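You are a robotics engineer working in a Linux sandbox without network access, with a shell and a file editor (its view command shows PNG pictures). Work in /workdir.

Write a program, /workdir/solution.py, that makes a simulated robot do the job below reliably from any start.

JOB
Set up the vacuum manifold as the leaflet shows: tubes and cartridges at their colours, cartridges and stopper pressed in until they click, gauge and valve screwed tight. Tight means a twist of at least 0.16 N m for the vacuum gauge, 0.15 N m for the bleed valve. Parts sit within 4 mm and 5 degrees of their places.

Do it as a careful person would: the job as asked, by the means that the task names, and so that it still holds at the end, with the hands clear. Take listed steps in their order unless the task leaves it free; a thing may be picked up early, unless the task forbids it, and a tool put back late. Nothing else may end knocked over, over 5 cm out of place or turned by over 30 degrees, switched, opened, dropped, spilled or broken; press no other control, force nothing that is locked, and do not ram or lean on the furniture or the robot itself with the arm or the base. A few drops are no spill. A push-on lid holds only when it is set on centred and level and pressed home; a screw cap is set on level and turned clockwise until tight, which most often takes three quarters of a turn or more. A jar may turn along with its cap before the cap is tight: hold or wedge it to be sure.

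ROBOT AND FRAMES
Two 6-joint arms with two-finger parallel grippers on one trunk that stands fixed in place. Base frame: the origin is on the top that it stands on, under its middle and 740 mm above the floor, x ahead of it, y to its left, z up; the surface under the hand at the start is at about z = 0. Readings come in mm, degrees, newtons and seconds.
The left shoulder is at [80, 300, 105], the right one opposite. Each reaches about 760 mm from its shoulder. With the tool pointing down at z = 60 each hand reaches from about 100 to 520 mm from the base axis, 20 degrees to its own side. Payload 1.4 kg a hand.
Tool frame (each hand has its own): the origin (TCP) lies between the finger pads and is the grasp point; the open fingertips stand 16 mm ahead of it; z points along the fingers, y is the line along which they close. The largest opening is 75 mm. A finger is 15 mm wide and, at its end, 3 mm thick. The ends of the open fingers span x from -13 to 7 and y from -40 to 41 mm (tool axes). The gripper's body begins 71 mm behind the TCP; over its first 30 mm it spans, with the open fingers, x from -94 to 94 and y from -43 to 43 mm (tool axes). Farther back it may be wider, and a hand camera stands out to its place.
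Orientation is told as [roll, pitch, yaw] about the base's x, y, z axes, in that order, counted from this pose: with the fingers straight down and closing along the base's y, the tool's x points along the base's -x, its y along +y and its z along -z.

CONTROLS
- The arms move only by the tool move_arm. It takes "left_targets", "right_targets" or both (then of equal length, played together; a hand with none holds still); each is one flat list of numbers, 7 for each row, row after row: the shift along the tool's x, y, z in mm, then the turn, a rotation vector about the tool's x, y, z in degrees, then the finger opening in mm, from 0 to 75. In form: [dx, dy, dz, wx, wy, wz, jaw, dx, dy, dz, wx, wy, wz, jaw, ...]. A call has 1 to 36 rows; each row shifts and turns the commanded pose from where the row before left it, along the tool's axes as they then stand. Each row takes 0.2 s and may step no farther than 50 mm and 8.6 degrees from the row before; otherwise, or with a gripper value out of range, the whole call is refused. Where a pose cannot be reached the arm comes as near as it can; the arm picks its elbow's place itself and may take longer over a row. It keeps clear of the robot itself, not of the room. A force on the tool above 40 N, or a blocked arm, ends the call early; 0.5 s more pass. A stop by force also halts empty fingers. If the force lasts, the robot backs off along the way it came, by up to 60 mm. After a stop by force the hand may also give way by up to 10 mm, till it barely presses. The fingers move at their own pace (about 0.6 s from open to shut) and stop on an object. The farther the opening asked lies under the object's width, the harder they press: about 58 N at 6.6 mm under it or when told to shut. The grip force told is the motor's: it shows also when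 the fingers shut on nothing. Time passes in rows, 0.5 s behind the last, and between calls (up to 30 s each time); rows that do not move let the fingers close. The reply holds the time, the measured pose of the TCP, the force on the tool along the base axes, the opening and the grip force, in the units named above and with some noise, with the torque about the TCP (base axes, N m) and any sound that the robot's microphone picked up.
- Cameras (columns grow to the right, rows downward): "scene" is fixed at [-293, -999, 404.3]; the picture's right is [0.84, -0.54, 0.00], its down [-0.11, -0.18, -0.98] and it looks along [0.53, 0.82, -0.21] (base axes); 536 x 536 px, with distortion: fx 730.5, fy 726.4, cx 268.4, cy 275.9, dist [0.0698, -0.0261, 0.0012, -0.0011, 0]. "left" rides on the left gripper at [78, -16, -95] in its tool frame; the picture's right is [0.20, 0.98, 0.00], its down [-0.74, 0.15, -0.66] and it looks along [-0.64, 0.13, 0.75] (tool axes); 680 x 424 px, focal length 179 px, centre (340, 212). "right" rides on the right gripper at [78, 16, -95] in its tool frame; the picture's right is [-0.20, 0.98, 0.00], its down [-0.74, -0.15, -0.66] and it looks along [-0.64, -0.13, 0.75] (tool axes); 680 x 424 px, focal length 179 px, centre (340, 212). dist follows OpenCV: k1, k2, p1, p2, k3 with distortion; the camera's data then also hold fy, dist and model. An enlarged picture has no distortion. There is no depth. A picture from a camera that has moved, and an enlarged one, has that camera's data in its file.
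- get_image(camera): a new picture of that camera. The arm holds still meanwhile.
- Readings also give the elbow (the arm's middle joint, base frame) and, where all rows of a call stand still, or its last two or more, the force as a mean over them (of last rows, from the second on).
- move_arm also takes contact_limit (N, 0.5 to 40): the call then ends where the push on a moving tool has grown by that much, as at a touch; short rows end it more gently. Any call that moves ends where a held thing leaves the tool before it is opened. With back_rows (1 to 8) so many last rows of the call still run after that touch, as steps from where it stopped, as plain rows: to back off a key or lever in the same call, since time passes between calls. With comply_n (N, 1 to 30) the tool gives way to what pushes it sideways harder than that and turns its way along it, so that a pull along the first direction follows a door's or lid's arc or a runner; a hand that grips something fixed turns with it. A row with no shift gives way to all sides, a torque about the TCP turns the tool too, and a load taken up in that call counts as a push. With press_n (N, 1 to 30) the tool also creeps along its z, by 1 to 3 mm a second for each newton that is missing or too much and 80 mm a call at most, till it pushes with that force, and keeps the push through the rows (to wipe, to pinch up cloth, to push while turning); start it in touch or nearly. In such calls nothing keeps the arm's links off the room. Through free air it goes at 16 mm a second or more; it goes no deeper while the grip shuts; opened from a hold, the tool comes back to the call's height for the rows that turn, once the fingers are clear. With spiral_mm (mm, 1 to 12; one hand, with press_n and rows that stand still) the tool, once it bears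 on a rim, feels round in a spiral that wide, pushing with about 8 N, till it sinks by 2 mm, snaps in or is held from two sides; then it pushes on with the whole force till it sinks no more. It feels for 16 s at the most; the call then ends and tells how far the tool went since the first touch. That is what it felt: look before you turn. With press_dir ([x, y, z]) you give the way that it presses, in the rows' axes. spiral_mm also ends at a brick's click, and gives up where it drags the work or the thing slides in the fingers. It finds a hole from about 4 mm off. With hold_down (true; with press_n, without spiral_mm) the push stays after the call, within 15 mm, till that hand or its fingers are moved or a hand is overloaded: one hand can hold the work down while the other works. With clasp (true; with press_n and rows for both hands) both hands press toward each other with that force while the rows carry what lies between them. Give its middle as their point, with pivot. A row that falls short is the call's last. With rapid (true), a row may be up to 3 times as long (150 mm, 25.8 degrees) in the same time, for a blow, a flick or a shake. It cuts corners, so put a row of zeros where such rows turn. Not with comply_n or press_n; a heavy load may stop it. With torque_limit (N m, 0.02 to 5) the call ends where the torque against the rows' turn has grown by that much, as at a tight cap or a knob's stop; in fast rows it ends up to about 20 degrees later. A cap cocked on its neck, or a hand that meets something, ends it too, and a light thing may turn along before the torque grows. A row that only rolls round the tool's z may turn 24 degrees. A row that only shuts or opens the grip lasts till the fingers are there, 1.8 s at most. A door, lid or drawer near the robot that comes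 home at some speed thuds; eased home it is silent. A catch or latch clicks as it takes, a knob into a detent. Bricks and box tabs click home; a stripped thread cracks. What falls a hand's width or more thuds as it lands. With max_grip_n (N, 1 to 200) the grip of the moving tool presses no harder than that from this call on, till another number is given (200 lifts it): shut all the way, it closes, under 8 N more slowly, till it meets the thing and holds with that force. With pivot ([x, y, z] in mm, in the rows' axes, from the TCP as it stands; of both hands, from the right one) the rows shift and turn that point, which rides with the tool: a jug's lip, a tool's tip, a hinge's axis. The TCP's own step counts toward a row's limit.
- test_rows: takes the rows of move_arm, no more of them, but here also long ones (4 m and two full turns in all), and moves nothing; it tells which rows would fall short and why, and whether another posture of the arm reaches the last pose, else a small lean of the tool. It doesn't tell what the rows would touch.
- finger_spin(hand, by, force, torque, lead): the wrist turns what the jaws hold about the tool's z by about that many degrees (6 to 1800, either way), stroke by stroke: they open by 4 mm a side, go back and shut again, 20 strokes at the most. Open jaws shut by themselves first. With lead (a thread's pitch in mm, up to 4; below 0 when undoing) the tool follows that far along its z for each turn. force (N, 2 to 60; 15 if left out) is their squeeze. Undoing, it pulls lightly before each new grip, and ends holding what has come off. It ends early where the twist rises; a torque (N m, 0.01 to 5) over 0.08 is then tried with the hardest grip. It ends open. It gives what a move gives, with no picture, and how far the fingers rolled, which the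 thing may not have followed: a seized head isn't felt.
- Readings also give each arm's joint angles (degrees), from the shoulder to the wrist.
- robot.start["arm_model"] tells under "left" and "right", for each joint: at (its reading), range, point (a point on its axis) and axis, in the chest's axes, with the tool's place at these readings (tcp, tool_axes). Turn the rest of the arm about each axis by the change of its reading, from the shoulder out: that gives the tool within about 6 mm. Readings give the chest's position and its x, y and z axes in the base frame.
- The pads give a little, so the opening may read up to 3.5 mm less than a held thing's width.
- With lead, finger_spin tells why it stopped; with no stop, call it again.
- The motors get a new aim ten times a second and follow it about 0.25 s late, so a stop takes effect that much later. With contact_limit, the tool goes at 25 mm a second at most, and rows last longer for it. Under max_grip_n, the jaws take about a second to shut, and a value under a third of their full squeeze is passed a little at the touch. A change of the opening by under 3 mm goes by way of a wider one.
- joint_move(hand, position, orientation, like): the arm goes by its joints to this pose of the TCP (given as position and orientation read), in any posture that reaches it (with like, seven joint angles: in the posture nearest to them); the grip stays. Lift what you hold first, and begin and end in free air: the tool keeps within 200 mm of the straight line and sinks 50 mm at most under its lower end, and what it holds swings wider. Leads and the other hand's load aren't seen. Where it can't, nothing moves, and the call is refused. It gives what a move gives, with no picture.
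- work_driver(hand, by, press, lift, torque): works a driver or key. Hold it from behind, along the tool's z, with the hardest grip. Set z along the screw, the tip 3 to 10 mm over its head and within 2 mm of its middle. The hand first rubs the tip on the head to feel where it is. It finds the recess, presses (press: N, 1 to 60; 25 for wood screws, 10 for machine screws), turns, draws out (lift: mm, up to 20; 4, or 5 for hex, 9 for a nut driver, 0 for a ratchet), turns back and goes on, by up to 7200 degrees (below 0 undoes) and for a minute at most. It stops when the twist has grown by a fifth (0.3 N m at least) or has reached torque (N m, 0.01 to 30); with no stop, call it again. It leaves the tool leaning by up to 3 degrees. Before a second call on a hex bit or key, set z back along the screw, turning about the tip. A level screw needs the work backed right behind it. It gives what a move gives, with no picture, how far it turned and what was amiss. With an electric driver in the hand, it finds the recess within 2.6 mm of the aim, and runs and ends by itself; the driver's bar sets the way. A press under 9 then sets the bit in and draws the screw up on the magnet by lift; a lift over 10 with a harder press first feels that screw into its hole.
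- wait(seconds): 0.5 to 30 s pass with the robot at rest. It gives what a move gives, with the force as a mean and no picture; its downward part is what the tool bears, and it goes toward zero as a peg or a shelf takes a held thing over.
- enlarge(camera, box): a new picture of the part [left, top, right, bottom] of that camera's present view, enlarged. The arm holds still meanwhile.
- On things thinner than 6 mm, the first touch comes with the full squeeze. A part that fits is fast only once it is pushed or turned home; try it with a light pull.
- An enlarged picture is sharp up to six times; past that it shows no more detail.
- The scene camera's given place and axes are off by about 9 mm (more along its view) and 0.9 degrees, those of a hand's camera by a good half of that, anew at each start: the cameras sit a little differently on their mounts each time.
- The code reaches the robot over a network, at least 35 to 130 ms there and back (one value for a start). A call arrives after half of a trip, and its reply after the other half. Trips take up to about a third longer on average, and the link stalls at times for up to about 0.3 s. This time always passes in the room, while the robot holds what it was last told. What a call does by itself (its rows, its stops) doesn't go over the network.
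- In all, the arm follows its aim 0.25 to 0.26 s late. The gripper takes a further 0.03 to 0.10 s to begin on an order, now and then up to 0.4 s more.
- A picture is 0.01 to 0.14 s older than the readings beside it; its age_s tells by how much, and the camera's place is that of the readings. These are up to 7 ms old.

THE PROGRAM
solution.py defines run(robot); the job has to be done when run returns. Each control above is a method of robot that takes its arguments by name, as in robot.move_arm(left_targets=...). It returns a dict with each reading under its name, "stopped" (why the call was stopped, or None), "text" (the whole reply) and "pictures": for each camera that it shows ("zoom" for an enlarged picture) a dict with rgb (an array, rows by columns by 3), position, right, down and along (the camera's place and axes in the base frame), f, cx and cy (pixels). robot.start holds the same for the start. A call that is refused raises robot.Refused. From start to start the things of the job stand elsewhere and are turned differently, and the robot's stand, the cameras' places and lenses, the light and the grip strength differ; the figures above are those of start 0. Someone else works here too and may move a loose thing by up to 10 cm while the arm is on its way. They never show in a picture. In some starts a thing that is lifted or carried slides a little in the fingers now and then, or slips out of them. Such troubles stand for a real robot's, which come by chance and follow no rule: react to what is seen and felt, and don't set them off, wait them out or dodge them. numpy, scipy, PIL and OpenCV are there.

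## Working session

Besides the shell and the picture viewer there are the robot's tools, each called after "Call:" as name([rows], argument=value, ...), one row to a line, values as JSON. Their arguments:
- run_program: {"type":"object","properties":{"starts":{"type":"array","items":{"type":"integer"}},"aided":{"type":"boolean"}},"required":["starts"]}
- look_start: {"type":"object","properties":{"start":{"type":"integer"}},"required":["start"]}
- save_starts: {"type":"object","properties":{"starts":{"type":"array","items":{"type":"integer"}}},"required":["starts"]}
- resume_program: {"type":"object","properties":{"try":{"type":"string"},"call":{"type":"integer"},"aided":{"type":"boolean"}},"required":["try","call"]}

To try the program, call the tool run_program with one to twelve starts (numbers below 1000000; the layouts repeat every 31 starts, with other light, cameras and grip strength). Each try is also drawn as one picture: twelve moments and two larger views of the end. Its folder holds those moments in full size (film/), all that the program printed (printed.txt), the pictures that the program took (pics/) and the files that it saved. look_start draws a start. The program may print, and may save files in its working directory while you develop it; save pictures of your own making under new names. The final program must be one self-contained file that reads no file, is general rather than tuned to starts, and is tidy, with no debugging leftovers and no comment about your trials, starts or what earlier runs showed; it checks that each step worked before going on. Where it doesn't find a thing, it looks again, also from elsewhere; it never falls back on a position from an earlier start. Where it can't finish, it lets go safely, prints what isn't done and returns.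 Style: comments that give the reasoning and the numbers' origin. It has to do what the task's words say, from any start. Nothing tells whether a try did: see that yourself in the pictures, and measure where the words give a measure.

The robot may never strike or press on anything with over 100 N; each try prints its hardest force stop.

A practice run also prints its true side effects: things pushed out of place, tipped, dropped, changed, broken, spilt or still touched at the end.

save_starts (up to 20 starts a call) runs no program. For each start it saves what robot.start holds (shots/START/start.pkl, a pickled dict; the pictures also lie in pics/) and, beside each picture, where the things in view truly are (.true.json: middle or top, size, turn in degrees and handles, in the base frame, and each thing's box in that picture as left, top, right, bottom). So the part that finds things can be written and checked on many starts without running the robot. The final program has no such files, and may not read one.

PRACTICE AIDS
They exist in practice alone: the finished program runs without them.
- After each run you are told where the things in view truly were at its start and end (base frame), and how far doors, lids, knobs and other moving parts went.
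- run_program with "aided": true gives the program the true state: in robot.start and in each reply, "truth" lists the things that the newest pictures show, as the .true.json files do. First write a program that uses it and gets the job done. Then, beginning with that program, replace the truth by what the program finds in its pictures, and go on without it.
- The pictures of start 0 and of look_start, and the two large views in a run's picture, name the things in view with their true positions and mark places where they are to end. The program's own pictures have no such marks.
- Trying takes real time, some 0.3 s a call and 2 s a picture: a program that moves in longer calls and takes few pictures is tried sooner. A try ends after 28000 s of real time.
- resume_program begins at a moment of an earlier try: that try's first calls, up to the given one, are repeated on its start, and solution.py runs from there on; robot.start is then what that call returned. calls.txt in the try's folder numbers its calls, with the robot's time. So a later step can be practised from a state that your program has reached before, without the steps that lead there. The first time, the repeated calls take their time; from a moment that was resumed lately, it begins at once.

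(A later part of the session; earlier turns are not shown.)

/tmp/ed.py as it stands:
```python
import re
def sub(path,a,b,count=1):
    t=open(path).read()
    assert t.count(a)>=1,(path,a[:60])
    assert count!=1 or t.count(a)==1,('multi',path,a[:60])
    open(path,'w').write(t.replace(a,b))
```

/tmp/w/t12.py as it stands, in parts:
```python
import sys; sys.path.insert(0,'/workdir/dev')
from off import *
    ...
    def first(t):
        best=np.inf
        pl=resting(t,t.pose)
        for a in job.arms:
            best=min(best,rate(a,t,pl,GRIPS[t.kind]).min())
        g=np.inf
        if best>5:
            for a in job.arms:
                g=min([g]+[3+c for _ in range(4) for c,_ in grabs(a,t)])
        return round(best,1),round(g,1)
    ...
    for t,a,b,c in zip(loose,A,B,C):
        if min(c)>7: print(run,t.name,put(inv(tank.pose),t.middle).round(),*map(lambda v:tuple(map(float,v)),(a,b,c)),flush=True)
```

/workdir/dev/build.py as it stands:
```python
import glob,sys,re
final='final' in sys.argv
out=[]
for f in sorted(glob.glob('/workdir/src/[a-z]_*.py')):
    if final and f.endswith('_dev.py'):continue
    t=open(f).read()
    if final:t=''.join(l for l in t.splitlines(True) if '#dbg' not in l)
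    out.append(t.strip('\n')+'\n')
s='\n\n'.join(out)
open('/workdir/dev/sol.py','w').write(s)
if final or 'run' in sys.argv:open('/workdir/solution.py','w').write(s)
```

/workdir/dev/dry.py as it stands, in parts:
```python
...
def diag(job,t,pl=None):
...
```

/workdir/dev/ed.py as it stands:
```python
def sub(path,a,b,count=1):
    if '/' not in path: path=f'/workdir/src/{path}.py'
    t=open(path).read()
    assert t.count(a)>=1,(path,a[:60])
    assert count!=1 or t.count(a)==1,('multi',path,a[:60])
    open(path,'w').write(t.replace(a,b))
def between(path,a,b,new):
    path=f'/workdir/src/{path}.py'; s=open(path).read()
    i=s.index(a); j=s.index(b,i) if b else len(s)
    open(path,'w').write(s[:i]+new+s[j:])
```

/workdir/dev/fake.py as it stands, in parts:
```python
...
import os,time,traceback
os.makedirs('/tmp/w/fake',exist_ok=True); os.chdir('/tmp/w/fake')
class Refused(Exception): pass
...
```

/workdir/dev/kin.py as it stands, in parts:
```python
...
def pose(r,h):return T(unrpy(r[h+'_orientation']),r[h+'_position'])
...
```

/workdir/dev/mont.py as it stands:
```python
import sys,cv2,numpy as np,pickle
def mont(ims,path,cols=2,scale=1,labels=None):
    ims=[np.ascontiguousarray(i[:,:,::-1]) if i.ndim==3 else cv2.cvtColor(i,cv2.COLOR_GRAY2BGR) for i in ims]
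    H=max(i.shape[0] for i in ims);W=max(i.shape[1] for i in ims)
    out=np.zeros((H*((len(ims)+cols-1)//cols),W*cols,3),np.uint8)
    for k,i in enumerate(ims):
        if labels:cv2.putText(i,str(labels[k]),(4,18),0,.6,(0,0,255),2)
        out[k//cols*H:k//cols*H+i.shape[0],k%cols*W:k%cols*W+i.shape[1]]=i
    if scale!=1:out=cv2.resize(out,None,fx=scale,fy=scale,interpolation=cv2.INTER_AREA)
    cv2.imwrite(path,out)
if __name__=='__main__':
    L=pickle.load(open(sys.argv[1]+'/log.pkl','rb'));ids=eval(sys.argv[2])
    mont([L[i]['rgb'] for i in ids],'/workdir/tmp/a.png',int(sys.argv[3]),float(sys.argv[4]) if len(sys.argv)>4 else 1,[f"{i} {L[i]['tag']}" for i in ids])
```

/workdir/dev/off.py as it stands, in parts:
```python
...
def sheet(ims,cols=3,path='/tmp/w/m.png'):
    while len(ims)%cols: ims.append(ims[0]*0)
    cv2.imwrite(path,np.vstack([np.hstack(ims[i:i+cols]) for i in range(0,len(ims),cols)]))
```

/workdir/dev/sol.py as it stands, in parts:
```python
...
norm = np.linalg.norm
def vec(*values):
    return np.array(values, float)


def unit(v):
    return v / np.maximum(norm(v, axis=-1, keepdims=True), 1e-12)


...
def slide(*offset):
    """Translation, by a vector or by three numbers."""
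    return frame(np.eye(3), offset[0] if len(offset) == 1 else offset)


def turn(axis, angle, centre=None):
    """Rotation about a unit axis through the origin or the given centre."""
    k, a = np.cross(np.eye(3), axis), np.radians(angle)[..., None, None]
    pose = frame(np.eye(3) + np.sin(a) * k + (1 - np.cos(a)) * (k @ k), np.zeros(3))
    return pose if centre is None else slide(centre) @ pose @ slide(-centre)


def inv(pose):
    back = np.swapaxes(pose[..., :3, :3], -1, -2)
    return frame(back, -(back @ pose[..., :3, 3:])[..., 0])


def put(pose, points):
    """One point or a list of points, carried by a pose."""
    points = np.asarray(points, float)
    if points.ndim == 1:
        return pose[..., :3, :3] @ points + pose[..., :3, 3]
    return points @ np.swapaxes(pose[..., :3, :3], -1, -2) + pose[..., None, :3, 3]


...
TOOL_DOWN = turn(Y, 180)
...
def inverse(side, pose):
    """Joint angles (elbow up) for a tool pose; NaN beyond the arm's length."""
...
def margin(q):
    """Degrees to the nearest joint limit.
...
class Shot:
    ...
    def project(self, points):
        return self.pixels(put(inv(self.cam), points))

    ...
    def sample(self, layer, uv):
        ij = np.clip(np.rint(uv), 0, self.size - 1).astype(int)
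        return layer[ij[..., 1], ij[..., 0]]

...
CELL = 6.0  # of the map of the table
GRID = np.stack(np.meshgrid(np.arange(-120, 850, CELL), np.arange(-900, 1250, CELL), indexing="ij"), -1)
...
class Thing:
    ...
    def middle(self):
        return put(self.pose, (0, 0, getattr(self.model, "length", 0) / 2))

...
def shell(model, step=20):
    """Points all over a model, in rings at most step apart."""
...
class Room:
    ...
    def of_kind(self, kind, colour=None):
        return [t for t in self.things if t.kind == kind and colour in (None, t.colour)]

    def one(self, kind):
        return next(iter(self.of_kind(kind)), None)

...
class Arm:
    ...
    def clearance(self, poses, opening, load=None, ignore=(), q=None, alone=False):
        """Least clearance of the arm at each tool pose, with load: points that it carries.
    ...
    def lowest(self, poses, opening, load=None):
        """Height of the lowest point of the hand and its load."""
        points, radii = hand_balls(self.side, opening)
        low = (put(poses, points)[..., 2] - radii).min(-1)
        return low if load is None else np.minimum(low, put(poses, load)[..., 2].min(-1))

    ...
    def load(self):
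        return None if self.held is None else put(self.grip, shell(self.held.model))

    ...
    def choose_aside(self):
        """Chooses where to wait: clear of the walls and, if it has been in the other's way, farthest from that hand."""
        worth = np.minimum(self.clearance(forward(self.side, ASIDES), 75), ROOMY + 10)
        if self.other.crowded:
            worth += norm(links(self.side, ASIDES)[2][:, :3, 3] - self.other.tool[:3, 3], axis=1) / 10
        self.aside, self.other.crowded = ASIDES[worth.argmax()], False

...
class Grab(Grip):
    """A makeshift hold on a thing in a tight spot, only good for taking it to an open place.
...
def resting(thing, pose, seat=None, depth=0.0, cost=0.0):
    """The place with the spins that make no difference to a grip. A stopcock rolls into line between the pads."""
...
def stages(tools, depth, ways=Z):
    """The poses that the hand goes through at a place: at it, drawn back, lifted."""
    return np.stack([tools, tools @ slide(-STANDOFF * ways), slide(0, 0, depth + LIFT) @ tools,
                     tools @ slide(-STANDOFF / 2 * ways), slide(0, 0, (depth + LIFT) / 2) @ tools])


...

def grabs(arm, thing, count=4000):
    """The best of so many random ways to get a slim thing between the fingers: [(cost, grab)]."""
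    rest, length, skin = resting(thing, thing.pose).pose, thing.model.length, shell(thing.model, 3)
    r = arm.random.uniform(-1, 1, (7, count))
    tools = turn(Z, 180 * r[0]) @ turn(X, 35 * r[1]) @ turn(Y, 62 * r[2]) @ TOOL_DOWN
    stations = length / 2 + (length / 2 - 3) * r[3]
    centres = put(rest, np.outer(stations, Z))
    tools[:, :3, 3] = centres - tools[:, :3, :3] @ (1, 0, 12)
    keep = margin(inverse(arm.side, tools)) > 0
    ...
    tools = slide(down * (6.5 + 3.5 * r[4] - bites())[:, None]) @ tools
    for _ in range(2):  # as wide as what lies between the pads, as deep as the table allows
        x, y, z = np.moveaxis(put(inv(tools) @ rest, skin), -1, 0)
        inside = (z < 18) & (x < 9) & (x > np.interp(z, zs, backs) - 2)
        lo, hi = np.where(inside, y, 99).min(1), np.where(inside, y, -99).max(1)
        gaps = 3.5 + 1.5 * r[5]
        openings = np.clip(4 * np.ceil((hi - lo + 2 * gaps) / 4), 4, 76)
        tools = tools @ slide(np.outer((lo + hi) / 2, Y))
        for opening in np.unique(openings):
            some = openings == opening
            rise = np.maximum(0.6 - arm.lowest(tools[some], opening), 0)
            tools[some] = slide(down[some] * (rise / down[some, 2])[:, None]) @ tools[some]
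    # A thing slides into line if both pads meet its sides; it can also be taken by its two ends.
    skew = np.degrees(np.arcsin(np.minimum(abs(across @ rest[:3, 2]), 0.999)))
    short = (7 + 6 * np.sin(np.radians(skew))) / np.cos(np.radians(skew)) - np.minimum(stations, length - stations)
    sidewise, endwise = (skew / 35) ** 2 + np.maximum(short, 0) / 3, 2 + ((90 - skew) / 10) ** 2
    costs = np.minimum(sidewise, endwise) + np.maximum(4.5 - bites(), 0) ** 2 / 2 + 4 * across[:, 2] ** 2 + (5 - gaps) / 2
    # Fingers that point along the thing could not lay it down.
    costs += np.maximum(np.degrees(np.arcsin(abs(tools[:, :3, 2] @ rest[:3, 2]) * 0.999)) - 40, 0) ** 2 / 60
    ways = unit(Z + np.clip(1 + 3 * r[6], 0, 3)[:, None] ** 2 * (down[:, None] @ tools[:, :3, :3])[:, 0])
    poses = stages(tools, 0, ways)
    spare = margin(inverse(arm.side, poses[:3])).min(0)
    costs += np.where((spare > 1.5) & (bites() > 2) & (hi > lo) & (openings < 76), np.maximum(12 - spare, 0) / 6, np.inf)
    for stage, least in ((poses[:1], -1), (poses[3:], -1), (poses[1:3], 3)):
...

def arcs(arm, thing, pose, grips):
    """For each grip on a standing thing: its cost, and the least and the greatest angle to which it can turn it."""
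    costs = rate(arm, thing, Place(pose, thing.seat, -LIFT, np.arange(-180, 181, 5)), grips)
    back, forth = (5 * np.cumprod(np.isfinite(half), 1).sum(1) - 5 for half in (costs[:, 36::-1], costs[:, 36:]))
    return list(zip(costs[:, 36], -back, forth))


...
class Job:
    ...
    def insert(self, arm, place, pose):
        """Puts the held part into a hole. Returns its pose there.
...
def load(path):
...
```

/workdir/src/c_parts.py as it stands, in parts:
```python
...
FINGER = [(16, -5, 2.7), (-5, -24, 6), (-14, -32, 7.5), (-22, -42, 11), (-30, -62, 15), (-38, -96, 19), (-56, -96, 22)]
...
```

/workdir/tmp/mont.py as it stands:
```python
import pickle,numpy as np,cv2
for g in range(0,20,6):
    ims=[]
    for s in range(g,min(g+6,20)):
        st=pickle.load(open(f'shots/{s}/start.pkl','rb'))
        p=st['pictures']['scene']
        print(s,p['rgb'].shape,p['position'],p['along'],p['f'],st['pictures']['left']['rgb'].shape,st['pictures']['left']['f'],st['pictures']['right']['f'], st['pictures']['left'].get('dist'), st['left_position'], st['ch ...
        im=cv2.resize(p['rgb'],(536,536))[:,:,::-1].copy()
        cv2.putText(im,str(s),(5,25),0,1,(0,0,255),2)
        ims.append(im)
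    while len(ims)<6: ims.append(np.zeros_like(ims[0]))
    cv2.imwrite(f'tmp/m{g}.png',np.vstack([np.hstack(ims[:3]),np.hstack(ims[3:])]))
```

```bash
cd /workdir; cat > /tmp/w/e6.py <<'EOF'
import sys; sys.path.insert(0,'/workdir/dev')
from ed import *
between('h_plan','''def grabs(arm''','''def arcs(arm''','''def rate_grabs(arm, thing, r):
    """Rates ways to get a slim thing between the fingers, each given by a column of eight numbers in -1..1.

    Returns their costs, above 25 where a limit is broken, and a function that makes the grab of a column.
    """
    rest, length, skin = resting(thing, thing.pose).pose, thing.model.length, shell(thing.model, 3)
    tools = turn(Z, 180 * r[0]) @ turn(X, 40 * r[1]) @ turn(Y, 66 * r[2]) @ TOOL_DOWN
    stations = length / 2 + (length / 2 - 3) * r[3]
    centres = put(rest, np.outer(stations, Z))
    tools[:, :3, 3] = centres - tools[:, :3, :3] @ (1, 0, 12)
    across = tools[:, :3, 1]
    down = unit(across * across[:, 2:] - Z)  # in the plane of the pads
    zs, backs, _ = np.array(FINGER[::-1], float).T

    def bites():
        """How far the fingertips reach down past the thing's axis."""
        return ((put(tools, [(7, 0, 16), (-5, 0, 16)]) - centres[:, None]) * down[:, None]).sum(-1).max(1)

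    tools = slide(down * (6.5 + 4 * r[4] - bites())[:, None]) @ tools
    for _ in range(2):  # as wide as what lies between the pads, as deep as the table allows
        x, y, z = np.moveaxis(put(inv(tools) @ rest, skin), -1, 0)
        inside = (z < 18) & (x < 9) & (x > np.interp(z, zs, backs) - 2)
        lo, hi = np.where(inside, y, 99).min(1), np.where(inside, y, -99).max(1)
        openings, aside = np.clip(2 * np.ceil((hi - lo) / 2 + 3 + 2 * r[5]), 4, 76), 3.5 * r[7] * abs(r[7])
        tools = tools @ slide(np.outer((lo + hi) / 2 + aside, Y))
        for opening in np.unique(openings):
            some = openings == opening
            rise = np.maximum(0.6 - arm.lowest(tools[some], opening), 0)
            tools[some] = slide(down[some] * (rise / down[some, 2])[:, None]) @ tools[some]
    # A fingertip that comes down on the thing's flank, by 2 mm at most, pushes it away from a wall.
    play = (openings - hi + lo) / 2 - abs(aside)
    # A thing slides into line if both pads meet its sides; it can also be taken by its two ends.
    skew = np.degrees(np.arcsin(np.minimum(abs(across @ rest[:3, 2]), 0.999)))
    short = (7 + 6 * np.sin(np.radians(skew))) / np.cos(np.radians(skew)) - np.minimum(stations, length - stations)
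    sidewise, endwise = (skew / 35) ** 2 + np.maximum(short, 0) / 3, 2 + ((90 - skew) / 10) ** 2
    costs = (np.minimum(sidewise, endwise) + np.maximum(4.5 - bites(), 0) ** 2 / 2 + 4 * across[:, 2] ** 2
             + np.maximum(4.5 - play, 0) ** 2 / 7)
    # Fingers that point along the thing could not lay it down.
    costs += np.maximum(np.degrees(np.arcsin(abs(tools[:, :3, 2] @ rest[:3, 2]) * 0.999)) - 40, 0) ** 2 / 60
    ways = unit(Z + np.clip(1 + 3 * r[6], 0, 3)[:, None] ** 2 * (down[:, None] @ tools[:, :3, :3])[:, 0])
    poses = stages(tools, 0, ways)
    spare = margin(inverse(arm.side, poses[:3])).min(0)
    costs += np.clip(12 - spare, 0, 12) / 6
    broken = np.maximum([(1.5 - spare) / 2, 2 - bites(), -2 - play, lo - hi, openings - 75], 0).sum(0)
    for opening in np.unique(openings):
        some = (openings == opening) & (costs < 20) & (broken < 3)
        if some.any():
            gaps = arm.clearance(poses[:, some].reshape(-1, 4, 4), opening, ignore=(thing,), alone=True).reshape(5, -1)
            costs[some] += (np.clip(7 - gaps, 0, 8) ** 2).mean(0) / 8
            broken[some] += np.maximum(vec(-0.5, 3, 2, 0, 0)[:, None] - gaps, 0).max(0)
    costs += np.where(broken > 0, 25 + 2 * broken, 0) + 60 * ((costs >= 20) | (broken >= 3)) * (broken == 0)
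    return costs, lambda k: Grab(rest, tools[k], centres[k], openings[k], ways[k], endwise[k] < sidewise[k])


def grabs(arm, thing):
    """The best grabs, from random ones that are varied less and less: [(cost, grab)]."""
    r = arm.random.uniform(-1, 1, (8, 3000))
    for spread in (0.25, 0.15, 0.08, 0.04, 0):
        costs, make = rate_grabs(arm, thing, r)
        best = np.argsort(costs)[:20]
        if not spread or costs.min() > 100:
            return [(costs[k], make(k)) for k in best[::4] if costs[k] < 25]
        r = np.repeat(r[:, best], 20, 1)
        r += arm.random.normal(size=r.shape) * spread * vec(0.3, 1, 0.6, 1, 2, 2, 2, 2)[:, None] * (np.arange(400) % 20 > 0)
        r[1:] = np.clip(r[1:], -1, 1)


''')
EOF
python3 /tmp/w/e6.py; python3 - <<'EOF'
import sys; sys.path.insert(0,'/workdir/dev')
from ed import *
# unchecked ones rank behind all checked ones
sub('h_plan','''    for opening in np.unique(openings):
        some = (openings == opening) & (costs < 20) & (broken < 3)
        if some.any():
            gaps = arm.clearance(poses[:, some].reshape(-1, 4, 4), opening, ignore=(thing,), alone=True).reshape(5, -1)
            costs[some] += (np.clip(7 - gaps, 0, 8) ** 2).mean(0) / 8
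            broken[some] += np.maximum(vec(-0.5, 3, 2, 0, 0)[:, None] - gaps, 0).max(0)
    costs += np.where(broken > 0, 25 + 2 * broken, 0) + 60 * ((costs >= 20) | (broken >= 3)) * (broken == 0)
''','''    hopeful = (costs < 20) & (broken < 3)
    for opening in np.unique(openings[hopeful]):
        some = hopeful & (openings == opening)
        gaps = arm.clearance(poses[:, some].reshape(-1, 4, 4), opening, ignore=(thing,), alone=True).reshape(5, -1)
        costs[some] += (np.clip(7 - gaps, 0, 8) ** 2).mean(0) / 8
        broken[some] += np.maximum(vec(-0.5, 3, 2, 0, 0)[:, None] - gaps, 0).max(0)
    costs += 25 * (broken > 0) + 2 * broken + 100 * ~hopeful
''')
sub('h_plan','costs.min() > 100:','costs.min() > 125:')
EOF
python3 dev/build.py; sed -i 's/for _ in range(4) for c,_ in grabs/for _ in range(1) for c,_ in grabs/; s/if min(c)>7:/if min(c)>6:/' /tmp/w/t12.py
time (python3 /tmp/w/t12.py 025_start2 028_start6 028_start7 026_start8 017_start9 > /tmp/w/o1.txt 2>&1 &  python3 /tmp/w/t12.py  028_start10 028_start11 026_start13 028_start15 028_start16 > /tmp/w/o2.txt 2>&1; wait); cat /tmp/w/o1.txt /tmp/w/o2.txt | cut -c1-160
```

```text
028_start7 stopcock [ 66. 108.   7.] (inf, 6.1) (inf, 6.4) (inf, 6.8)
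026_start8 red cartridge [218.   4.   9.] (inf, 10.2) (inf, 9.9) (inf, 8.5)
017_start9 yellow cartridge [185.  93.   8.] (inf, 4.2) (inf, 5.7) (inf, 6.6)
017_start9 purple cartridge [249.  10.   9.] (inf, 7.1) (inf, 6.7) (inf, 6.8)
028_start10 stopcock [159. -72.   7.] (inf, 7.5) (inf, 7.1) (inf, 7.1)
028_start11 stopcock [ 62. 104.   7.] (inf, inf) (inf, inf) (inf, inf)
026_start13 stopcock [ 99. 170.   7.] (inf, 6.4) (inf, 6.7) (inf, 8.2)
028_start15 blue cartridge [203.   8.   9.] (inf, 7.3) (inf, 6.6) (inf, 6.7)
028_start16 stopcock [ 11. 105.   7.] (inf, 9.3) (inf, 7.3) (inf, 7.0)
real	4m17.442s
user	7m39.834s
sys	0m3.477s
```

```bash
cd /workdir; cat > /tmp/w/t20.py <<'EOF'
import sys; sys.path.insert(0,'/workdir/dev')
from off import *
import os,time
os.chdir('/tmp/w/fake')
job=load(f'/workdir/runs/028_start11/found.pkl')[0]; R=job.room
for a in job.arms: a.choose_aside()
tank=R.one('tank')
t=min(R.of_kind('stopcock'),key=lambda t:norm(t.middle-(428,-66,7))); print(t.middle,t.pose[:3,2])
c=np.rint((t.middle[:2]-GRID[0,0])/CELL).astype(int); print(R.heights[c[0]+2:c[0]+14,c[1]-18:c[1]+19:2].astype(int), GRID[c[0]+2,c[1]])
R.things=[t for t in R.things if t.kind not in('tube','rack','lid')]
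for a in job.arms:
  for _ in range(2):
    r = a.random.uniform(-1, 1, (8, 3000)); t0=time.time()
    for spread in (0.25, 0.15, 0.08, 0.04, 0.04,0.02,0):
        costs, make = rate_grabs(a, t, r)
        best = np.argsort(costs)[:20]; g=make(best[0]); rb=r[:,best[0]]
        r = np.repeat(r[:, best], 20, 1)
        r += a.random.normal(size=r.shape) * spread * vec(0.3, 1, 0.6, 1, 2, 2, 2, 2)[:, None] * (np.arange(400) % 20 > 0)
        r[1:] = np.clip(r[1:], -1, 1)
    tool=resting(t,t.pose).pose@g.tool; P=stages(tool,0,g.way)
    print(a.name,costs.min().round(1),rb.round(2).tolist(),'z',tool[:3,2].round(2).tolist(),'gaps',a.clearance(P,g.opening,ignore=(t,),alone=True),'q',inverse(a.side,tool).round(),margin(inverse(a.side,P)),round(time.time()-t0,1))
EOF
python3 /tmp/w/t20.py; python3 - <<'EOF'
import cv2,glob
a=cv2.imread(sorted(glob.glob('/workdir/shots/11/pics/*scene.png'))[0]); b=cv2.imread(sorted(glob.glob('/workdir/shots/11/pics/*right.png'))[0])
import numpy as np
a=cv2.resize(a,(848,848)); b=cv2.resize(b,(1360,848))
cv2.imwrite('/tmp/w/m.png',cv2.resize(np.hstack([a,b]),None,fx=.7,fy=.7))
EOF
```

```text
[427.8 -66.1   7. ] [-1. -0.  0.]
[[  0   0   0   0   0   0   0   0   0   0   0   0   0   0   0   0   0   0   0]
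 [  0   0   0   0   0   0   0   0   0   0   0   0   0   0   0   0   0   0   0]
 [  0   0   0   0   0   0   0   0   0   0   0   0   0   0   0   0   0   0   0]
 [  0   0   0   0   0   0   0   0   0   0   0   0   0   0   0   0   0   0   0]
 [  0   0 165  10   0   0   0   0   0   0   0   0   0   0   0   0   0   0   0]
 [  0   0 165 165  10   0   0   0   0   0   0   0   0   0   0   0   0   0   0]
 [  0 165 165 200 200  10   0   0   0   0   0   0   0   0   0   0   0   0   0]
 [165 165 200 200 330 330 330 330  10  10   0   0   0   0   0   0   0   0   0]
 [165 165 200 200 400 400 400 400 400 400  10  10  10   0   0   0   0   0   0]
 [165 200 200 400 400 400 400 400 400 400 400 400 400 400 400  10   0   0   0]
 [165 400 400 400 400 400 400 400 400 400 400 400 400 400 400 400 400 400 400]
 [400 400 400 400 400 400 400 400 400 400 400 400 400 400 400 400 400 400 400]] [438. -66.]
left 5.5 [-0.5, 0.01, -0.75, 0.42, -0.12, -0.95, 0.12, -0.11] z [0.0, -0.76, -0.65] gaps [3.  3.  3.  3.3 3. ] q [ 35.  36.  91.  19.  52. -42.] [39.5 38.8 39.5 39.2 39.5] 1.3
left 5.5 [-0.5, -0.01, -0.75, -0.27, 0.64, -0.89, 0.37, 0.14] z [0.01, -0.76, -0.65] gaps [3.  3.2 3.  3.  3. ] q [ 35.  36.  90.  19.  52. -42.] [40.2 39.9 40.2 40.  40.2] 1.2
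right 45.1 [-0.01, -0.12, -0.3, 0.58, 0.05, 0.75, 0.23, 0.22] z [0.34, -0.09, -0.94] gaps [-3.2 -3.  -3.2 -4.3 -3.2] q [ 37.  32.  87.  48. 106.  36.] [39.9 31.5 37.  35.7 38.5] 1.4
right 45.0 [0.01, 0.02, -0.5, -0.49, 0.68, 0.98, 0.98, 0.41] z [0.55, 0.03, -0.84] gaps [-3.9 -3.  -3.  -4.  -3.9] q [ 36.  23. 104.  24. 107.  30.] [61.  56.  61.  60.1 61. ] 1.5
```

View /tmp/w/m.png

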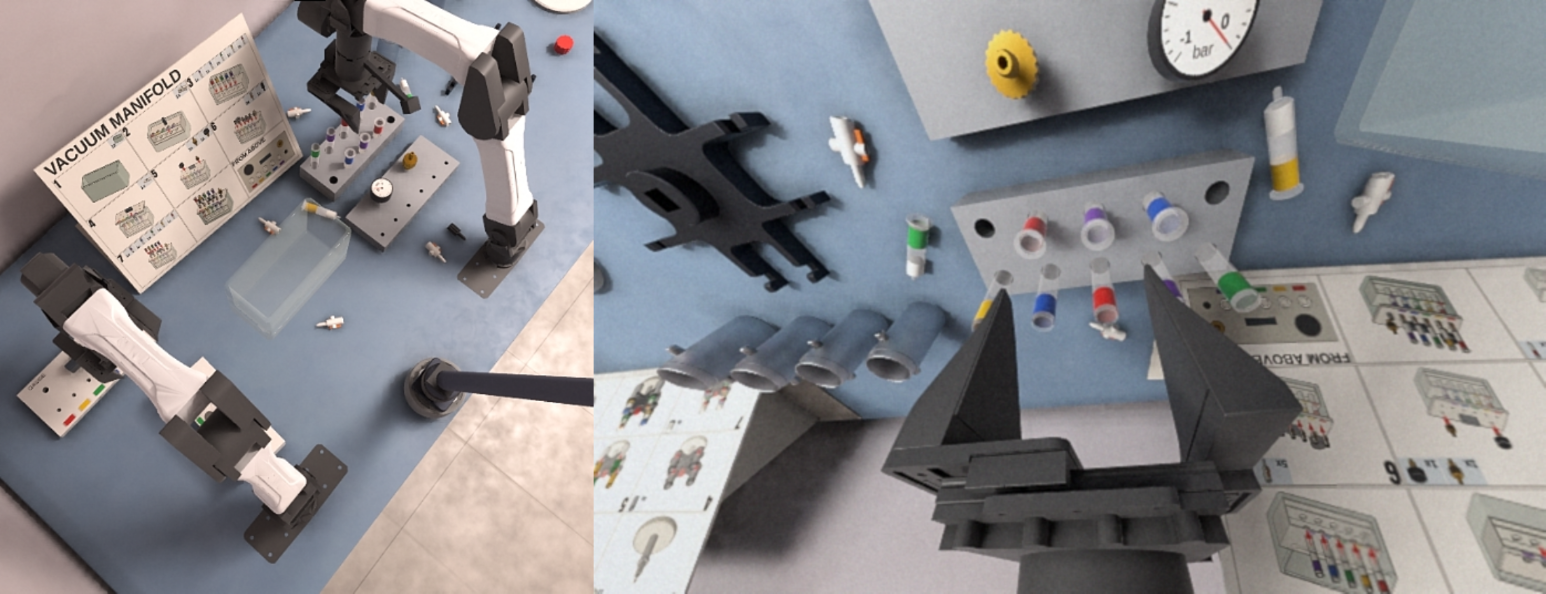

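```bash
cd /workdir; cat > /tmp/w/t21.py <<'EOF'
import sys; sys.path.insert(0,'/workdir/dev')
from off import *
from scipy.optimize import minimize
ims=[]
for run in sys.argv[1:]:
    job=load(f'/workdir/runs/{run}/found.pkl')[0]; R=job.room; tank=R.one('tank').pose[:3,3]
    shots=job.finder.overview
    j=int((tank[1]-GRID[0,0,1])/CELL); col=R.heights[:,j]; i=np.flatnonzero((col>=330)&(GRID[:,0,0]>tank[0]))[0]; x0=GRID[i,0,0]
    u,v=np.meshgrid(np.arange(-150,151,3.),np.arange(20,200,3.))
    greys=[cv2.GaussianBlur(s.rgb.mean(2).astype('f'),(0,0),1.0) for s in shots]
    def warp(p,u=u,v=v):
        P=put(slide(p[0],tank[1],0)@turn(Z,p[1])@turn(Y,p[2]),np.c_[0*u.ravel(),u.ravel(),v.ravel()]); out=[]
        for s,g in zip(shots,greys):
            uv=s.project(P); ok=s.inside(uv)&(put(inv(s.cam),P)[:,2]>20)&~s.sample(s.robot,uv)
            if ok.mean()>0.4:
                w=cv2.remap(g,uv[:,0].reshape(u.shape).astype('f'),uv[:,1].reshape(u.shape).astype('f'),cv2.INTER_LINEAR)
                out.append((w,ok.reshape(u.shape)))
        return out
    def score(p):
        W=[((cv2.GaussianBlur(w,(0,0),1)-cv2.GaussianBlur(w,(0,0),5))*ok) for w,ok in warp(p)]
        W=[w/norm(w) for w in W]; n=len(W)
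        return -(norm(sum(W))**2-n)/max(n*(n-1),1)
    best=min(((score((x0+d,y,l)),(x0+d,y,l)) for d in(-24,-12,0) for y in(-6,0,6) for l in(5,15,25,35)))
    r=minimize(score,best[1],method='Nelder-Mead',options=dict(initial_simplex=np.array(best[1])+np.vstack([np.zeros(3),np.diag([6,3,5])]),maxfev=90))
    print(run,'tank',tank.round(),'tall from',x0,'first',GRID[np.flatnonzero((col>0)&(GRID[:,0,0]>x0-50))[0],0,0],'plane',r.x.round(1),round(r.fun,2),len(warp(r.x)),flush=True)
    U,V=np.meshgrid(np.arange(-260,261,1.3),np.arange(380,-20,-1.3)); W=warp(r.x,U,V)
    ims.append(cv2.cvtColor((sum(w*o for w,o in W)/(sum(o*1.0 for w,o in W)+1e-6)).astype('u1'),cv2.COLOR_GRAY2BGR))
sheet(ims,3)
EOF
python3 /tmp/w/t21.py 028_start11 028_start7 028_start16 028_start15 026_start13 028_start6
```

```text
028_start11 tank [326.  -1.   0.] tall from 492.0 first 492.0 plane [470.3  -7.   38.1] -0.55 8
028_start7 tank [321. -96.  -0.] tall from 504.0 first 504.0 plane [510.4  -0.5  29.8] -0.68 7
028_start16 tank [330. 503.   0.] tall from 522.0 first 516.0 plane [523.2   0.1  32.1] -0.68 5
028_start15 tank [277. 558.  -0.] tall from 486.0 first 456.0 plane [474.1  -7.5  28.5] -0.54 5
026_start13 tank [330. 108.   0.] tall from 522.0 first 522.0 plane [523.8  -1.8  30.8] -0.57 10
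028_start6 tank [326. 108.  -0.] tall from 522.0 first 522.0 plane [525.1   1.8  30.7] -0.77 6
```

View /tmp/w/m.png

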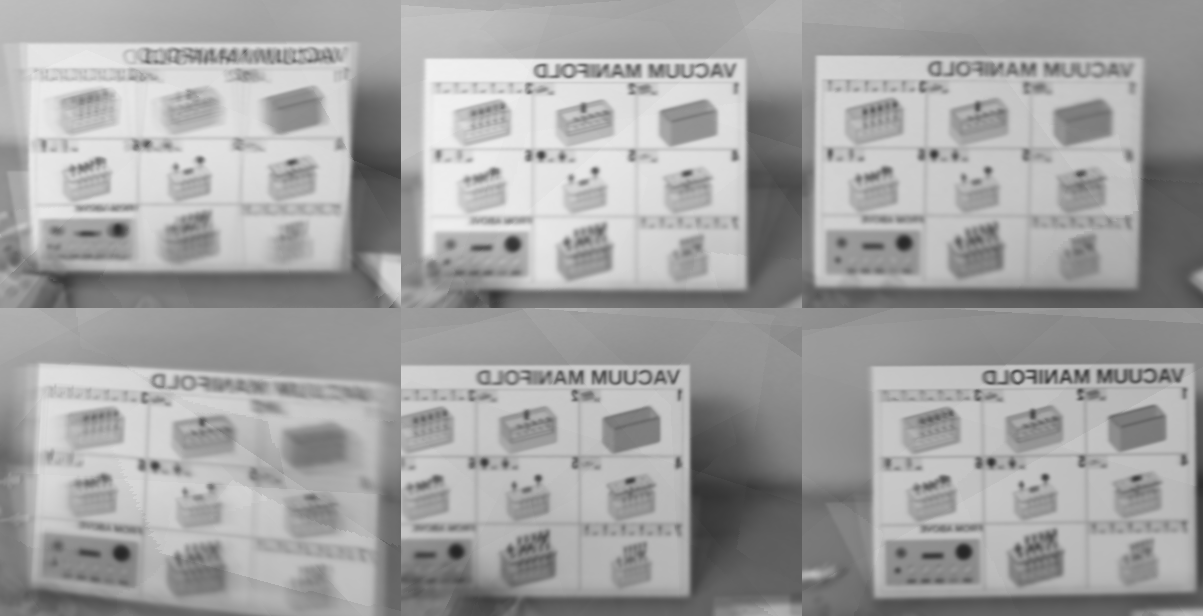

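```bash
cd /workdir; ls; wc -l src/*; cat dev/conf.py; cat src/e_room.py
```

```text
dev
pics
runs
shots
solution.py
src
src_028
start0
tmp
   220 src/a_geo.py
   327 src/b_vision.py
   193 src/c_parts.py
   101 src/d_calib.py
   202 src/e_room.py
   390 src/f_arm.py
   820 src/g_find.py
   279 src/h_plan.py
   493 src/j_job.py
   118 src/y_dev.py
    68 src/z_dev.py
  3211 total
RESUME, SURVEY, CAP = "/workdir/runs/028_start15/lid.pkl", False, (520, 0)
# ---------------------------------------------------------------------------------------------
# What is in the way, and paths around it

FAR = 40.0  # clearances beyond this are not told apart
CELL = 6.0  # of the map of the table
GRID = np.stack(np.meshgrid(np.arange(-120, 850, CELL), np.arange(-900, 1250, CELL), indexing="ij"), -1)
LEVELS = vec(0, 10, 20, 32, 45, 60, 80, 100, 130, 165, 200, 240, 280, 330)

# The arm as balls (link, centre, radius); link 6 is the tool.
ARM_BALLS = ([(1, (0, 0, z), 36) for z in (110, 160, 210)] + [(2, (0, 0, 0), 44), (2, (40, 0, 50), 40)]
             + [(2, (x, 0, 60), 31) for x in (90, 130, 170, 210)] + [(3, (0, 0, 0), 38), (3, (70, 0, 40), 40)])
HAND_BALLS = ([((x, y, z), 15) for x in (-82, -56, -30, -5) for y in (-29, 0, 29) for z in (-69, -88)]
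              + [((-44, 0, z), 33) for z in (-115, -142, -170)])


class Thing:
    def __init__(self, kind, model, pose, colour=None):
        self.kind, self.model, self.pose, self.colour = kind, model, pose, colour
        self.name = f"{colour} {kind}" if colour else kind
        self.landmark = None  # its number in the calibration, while it stands still
        self.seat = None  # the thing in which it stands, and how deep
        self.depth = 0.0
        self.done = False
        self.fresh = False  # it has just been seen from a good side
        self.tried = []  # (arm, grip) of the tries that went wrong

    @property
    def middle(self):
        return put(self.pose, (0, 0, getattr(self.model, "length", 0) / 2))

    def bulk(self):
        return [(self.pose @ place, half, radius) for place, half, radius in self.model.bulk]


def shell(model, step=20):
    """Points all over a model, in rings at most step apart."""
    points = []
    for place, half, radius in model.bulk:
        if radius:
            a = np.arange(8) * np.pi / 4
            around = np.c_[np.cos(a), np.sin(a)] * radius
        else:
            xs, ys = (np.linspace(-h, h, 2 + int(h / 11)) for h in half[:2])
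            around = [(x, y) for x in xs for y in ys if abs(x) == half[0] or abs(y) == half[1]]
        points.append(put(place, [(x, y, z) for x, y in around
                                  for z in np.linspace(-half[2], half[2], 2 + int(2 * half[2] / step))]))
    return np.vstack(points)


def hand_balls(side, opening):
    """The hand as points with radii, in the tool frame; the fingers are sampled finely."""
    zs, backs, thicks = np.array(FINGER[::-1], float).T
    balls = list(HAND_BALLS)
    for z, s in itertools.product((16, 10, 3, -5, -14, -22, -30, -38, -52), (1, -1)):
        back, thick = np.interp(z, zs, backs), np.interp(z, zs, thicks)
        for x in np.linspace(7, back, min(6, 2 + int((7 - back) / 9))):
            balls += [((x, s * (opening / 2 + y), z), 0) for y in ((0, thick) if x in (7, back) else (thick,))]
    lens = vec(81, -16.5 * side, -106)
    balls += [(lens, 19)] + [(lens + t * (vec(-10, 0, -120) - lens), 10) for t in (0.3, 0.55, 0.8)]
    return np.array([b[0] for b in balls], float), np.array([b[1] for b in balls], float)


def arm_bulk(side, q, opening, berth=0):
    """An arm as an obstacle, with so much more around its upper arm and elbow."""
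    frames, half = links(side, q), 38 + berth
    boxes = [(1, (-half, -half, 70), (half, half, 262 + half)), (1, (-38, -38, -30), (38, 38, 70)),
             (2, (-40, -38, -40), (270, 38, 95)),
             (3, (-35, -36, -36), (112, 36, 80)), (6, *PALM), (6, (-77, -33, -200), (-11, 33, -100)),
             (6, (-10, -16.5 * side - 16, -126), (98, -16.5 * side + 16, -90))]
    for s, ((z1, _, _), (z0, back, thick)) in itertools.product((1, -1), zip(FINGER, FINGER[1:])):
        y0, y1 = sorted((s * opening / 2, s * (opening / 2 + thick)))
        boxes.append((6, (back, y0, z0), (7, y1, z1)))
    return [(frames[k] @ slide((vec(*lo) + hi) / 2), (vec(*hi) - lo) / 2, 0.0) for k, lo, hi in boxes]


# The arms' columns and the camera mast between them.
TRUNK = [(slide(66, y, z), vec(*half), radius) for y in (300, -300)
         for z, half, radius in ((75, (48, 48, 75), 48.0), (100, (58, 56, 60), 25.0))]
TRUNK.append((slide(-10, 0, 300), vec(62, 62, 300), 62.0))
FEET = [(slide(59, y, 0), vec(38, 101, 5), 0.0) for y in (300, -300)]  # the plates that the columns stand on


def bulk_distance(points, radii, bulk, far=FAR):
    """Distance from each ball to the nearest of the rounded boxes; true up to half of far."""
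    out = np.full(len(points), float(far))
    columns = np.ascontiguousarray(points.T)
    lo, hi, pad = columns.min(1), columns.max(1), far / 2 + radii.max()
    for place, half, radius in bulk:
        middle, extent = place[:3, 3], abs(place[:3, :3]) @ half + pad
        if (middle + extent < lo).any() or (middle - extent > hi).any():
            continue
        near = np.flatnonzero(abs(columns[1] - middle[1]) < extent[1])
        near = near[(abs(columns[0, near] - middle[0]) < extent[0]) & (abs(columns[2, near] - middle[2]) < extent[2])]
        x, y, z = (abs((points[near] - middle) @ place[:3, :3]) - half + (radius, radius, 0)).T
        flat = np.hypot(np.maximum(x, 0), np.maximum(y, 0)) + np.minimum(np.maximum(x, y), 0) - radius
        gap = np.hypot(np.maximum(flat, 0), np.maximum(z, 0)) + np.minimum(np.maximum(flat, z), 0)
        out[near] = np.minimum(out[near], gap - radii[near])
    return out


def silhouette(shot, pieces, grow):
    """Mask of where convex pieces (corners in the base frame) appear in a picture."""
    mask = np.zeros(shot.rgb.shape[:2], "u1")
    for piece in pieces:
        local = put(inv(shot.cam), piece)
        front, behind = local[local[:, 2] > 15], local[local[:, 2] <= 15]
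        if len(front):
            t = (front[:, None, 2:] - 15) / (front[:, None, 2:] - behind[:, 2:])
            cut = (front[:, None] + t * (behind - front[:, None])).reshape(-1, 3)
            cv2.fillConvexPoly(mask, cv2.convexHull(np.rint(shot.pixels(np.vstack([front, cut]))).astype("i")), 1)
    return cv2.dilate(mask, np.ones((2 * grow + 1,) * 2, "u1")) > 0


class Room:
    """The known things, the walls, and a map of whatever else stands on the table."""

    def __init__(self):
        self.things = []
        self.floor = np.zeros(GRID.shape[:2], bool)  # where the bare table has been seen
        self.walls = self.clutter = None
        self.heights = np.zeros(GRID.shape[:2])

    def of_kind(self, kind, colour=None):
        return [t for t in self.things if t.kind == kind and colour in (None, t.colour)]

    def one(self, kind):
        return next(iter(self.of_kind(kind)), None)

    def vacant(self, pose, but=None):
        """Whether no small thing has its tip in the hole at that pose."""
        return all(t is but or not hasattr(t.model, "length") or norm(t.pose[:3, 3] - pose[:3, 3]) > 12 for t in self.things)

    def chart(self, shots):
        """Carves the map: a place is free if the table is seen through it from anywhere.

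        It is taken if it shows something unknown in every picture that has it in view.
        """
        cells = GRID.reshape(-1, 2)
        votes = np.zeros((3, len(LEVELS), len(cells)), "u1")
        known = [put(t.pose, p) for t in self.things if t.kind != "tank" for p in t.model.pieces]
        for shot in shots:
            shot.known = shot.known | silhouette(shot, known, int(2 + shot.f / 90))  # they may be gone by now
            state = np.where(shot.robot | shot.known, 0,
                             np.where(shot.mask("bare"), 1, 3 - shot.mask("table"))).astype("u1")
            back = inv(shot.cam).astype("f")
            flat = cells.astype("f") @ back[:3, :2].T + back[:3, 3]
            for k, z in enumerate(LEVELS):
                local = flat + z * back[:3, 2]
                uv = shot.pixels(local)
                seen = np.flatnonzero(shot.inside(uv) & (local[:, 2] > 20) & (local[:, 2] < 750)
                                      & (norm(local, axis=1) < 3.5 * (shot.cam[2, 3] - z)))
                votes[:, k, seen] += shot.sample(state, uv[seen]) == vec(1, 2, 3)[:, None]
            shot.cache.clear()
        free, uneven, foreign = votes.reshape((3, -1) + GRID.shape[:2])
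        taken = uneven + foreign
        self.floor = ndimage.binary_opening((free[0] > 0) & (free[0] >= taken[0]), iterations=2)
        # The walls lie beyond the table; behind its front edge, where the robot stands, is open air.
        home = [(-450, -440), (-450, 440), (430, -440), (430, 440)]
        self.walls = hull(np.vstack([cv2.convexHull(GRID[self.floor].astype("f"))[:, 0], home]))
        solid = (free == 0) & (taken > 0)
        solid[0] = (taken[0] > free[0]) & (GRID[..., 0] > 130)
        # Of a shiny cup only the mouth differs from the table: what is under such a place counts as taken.
        patches = ndimage.label(ndimage.binary_opening(((free + uneven == 0) & (foreign > 1))[6], np.ones((3, 3))))[0]
        mouths = (np.bincount(patches.ravel()) < 90)[patches]
        solid[:7] |= ndimage.binary_dilation(mouths, iterations=2) & ndimage.binary_dilation(solid[0], iterations=4)
        solid[4:] |= (free[4:] == 0) & solid[3]
        # What is seen from one side only seems to reach up to the camera; near the arms that would pen them in.
        solid[8:] &= (taken[8:] > 3) | (GRID[..., 0] > 480)
        self.heights = np.r_[0, LEVELS[1:], 400][np.cumprod(solid, 0).sum(0)]
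        self.heights = ndimage.grey_opening(self.heights, 2)
        self.fill_clutter()

    def fill_clutter(self):
        """Distance to the clutter from each voxel. What is low and next to a known thing is only its shadow."""
        points = np.c_[GRID.reshape(-1, 2), np.full(GRID[..., 0].size, 6.0)]
        for thing in self.things:
            gap = bulk_distance(points, np.zeros(len(points)), thing.bulk(), 80).reshape(self.heights.shape)
            reach, low = (20, 25) if hasattr(thing.model, "length") else (32, 170)
            self.heights[(gap < 9) | ((gap < reach) & (self.heights < low))] = 0
        empty = np.arange(CELL / 2, 400, CELL) > self.heights[..., None]
        self.clutter = np.minimum(np.stack([ndimage.distance_transform_edt(e) * CELL if not e.all() else e * 99.0
                                            for e in np.moveaxis(empty, 2, 0)], 2), 99).astype("f")
        for k in range(1, self.clutter.shape[2]):
            self.clutter[..., k] = np.minimum(self.clutter[..., k], self.clutter[..., k - 1] + 0.8 * CELL)

    def open_at(self, point):
        """Whether a point is over the table and not inside tall clutter."""
        cell = np.clip(np.rint((point[:2] - GRID[0, 0]) / CELL).astype(int), 0, vec(*GRID.shape[:2]).astype(int) - 1)
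        return (self.walls[:, :2] @ point[:2] + self.walls[:, 2]).max() < 0 and self.heights[tuple(cell)] < 100

    def distance(self, points, radii, ignore=(), extra=(), table=True):
        """Clearance of each ball. The fingers may come close to the flat table, so it counts as 7 mm farther."""
        bulk = [b for t in self.things if t not in ignore for b in t.bulk()] + list(extra)
        out = np.minimum(bulk_distance(points, radii, bulk), points[:, 2] - radii + 7 if table else FAR)
        if self.walls is not None:
            index = np.rint((points - (*GRID[0, 0], CELL / 2)) / CELL).astype(int)
            gap = self.clutter[tuple(np.clip(index, 0, np.array(self.clutter.shape) - 1).T)] - CELL / 2
            out = np.minimum(out, gap - radii)
            outer = np.flatnonzero((abs(points[:, 1]) > 350) | (points[:, 0] > 350))
            gap = -(points[outer, :2] @ self.walls[:, :2].T + self.walls[:, 2]).max(1)
            out[outer] = np.minimum(out[outer], gap - radii[outer])
        return out
```

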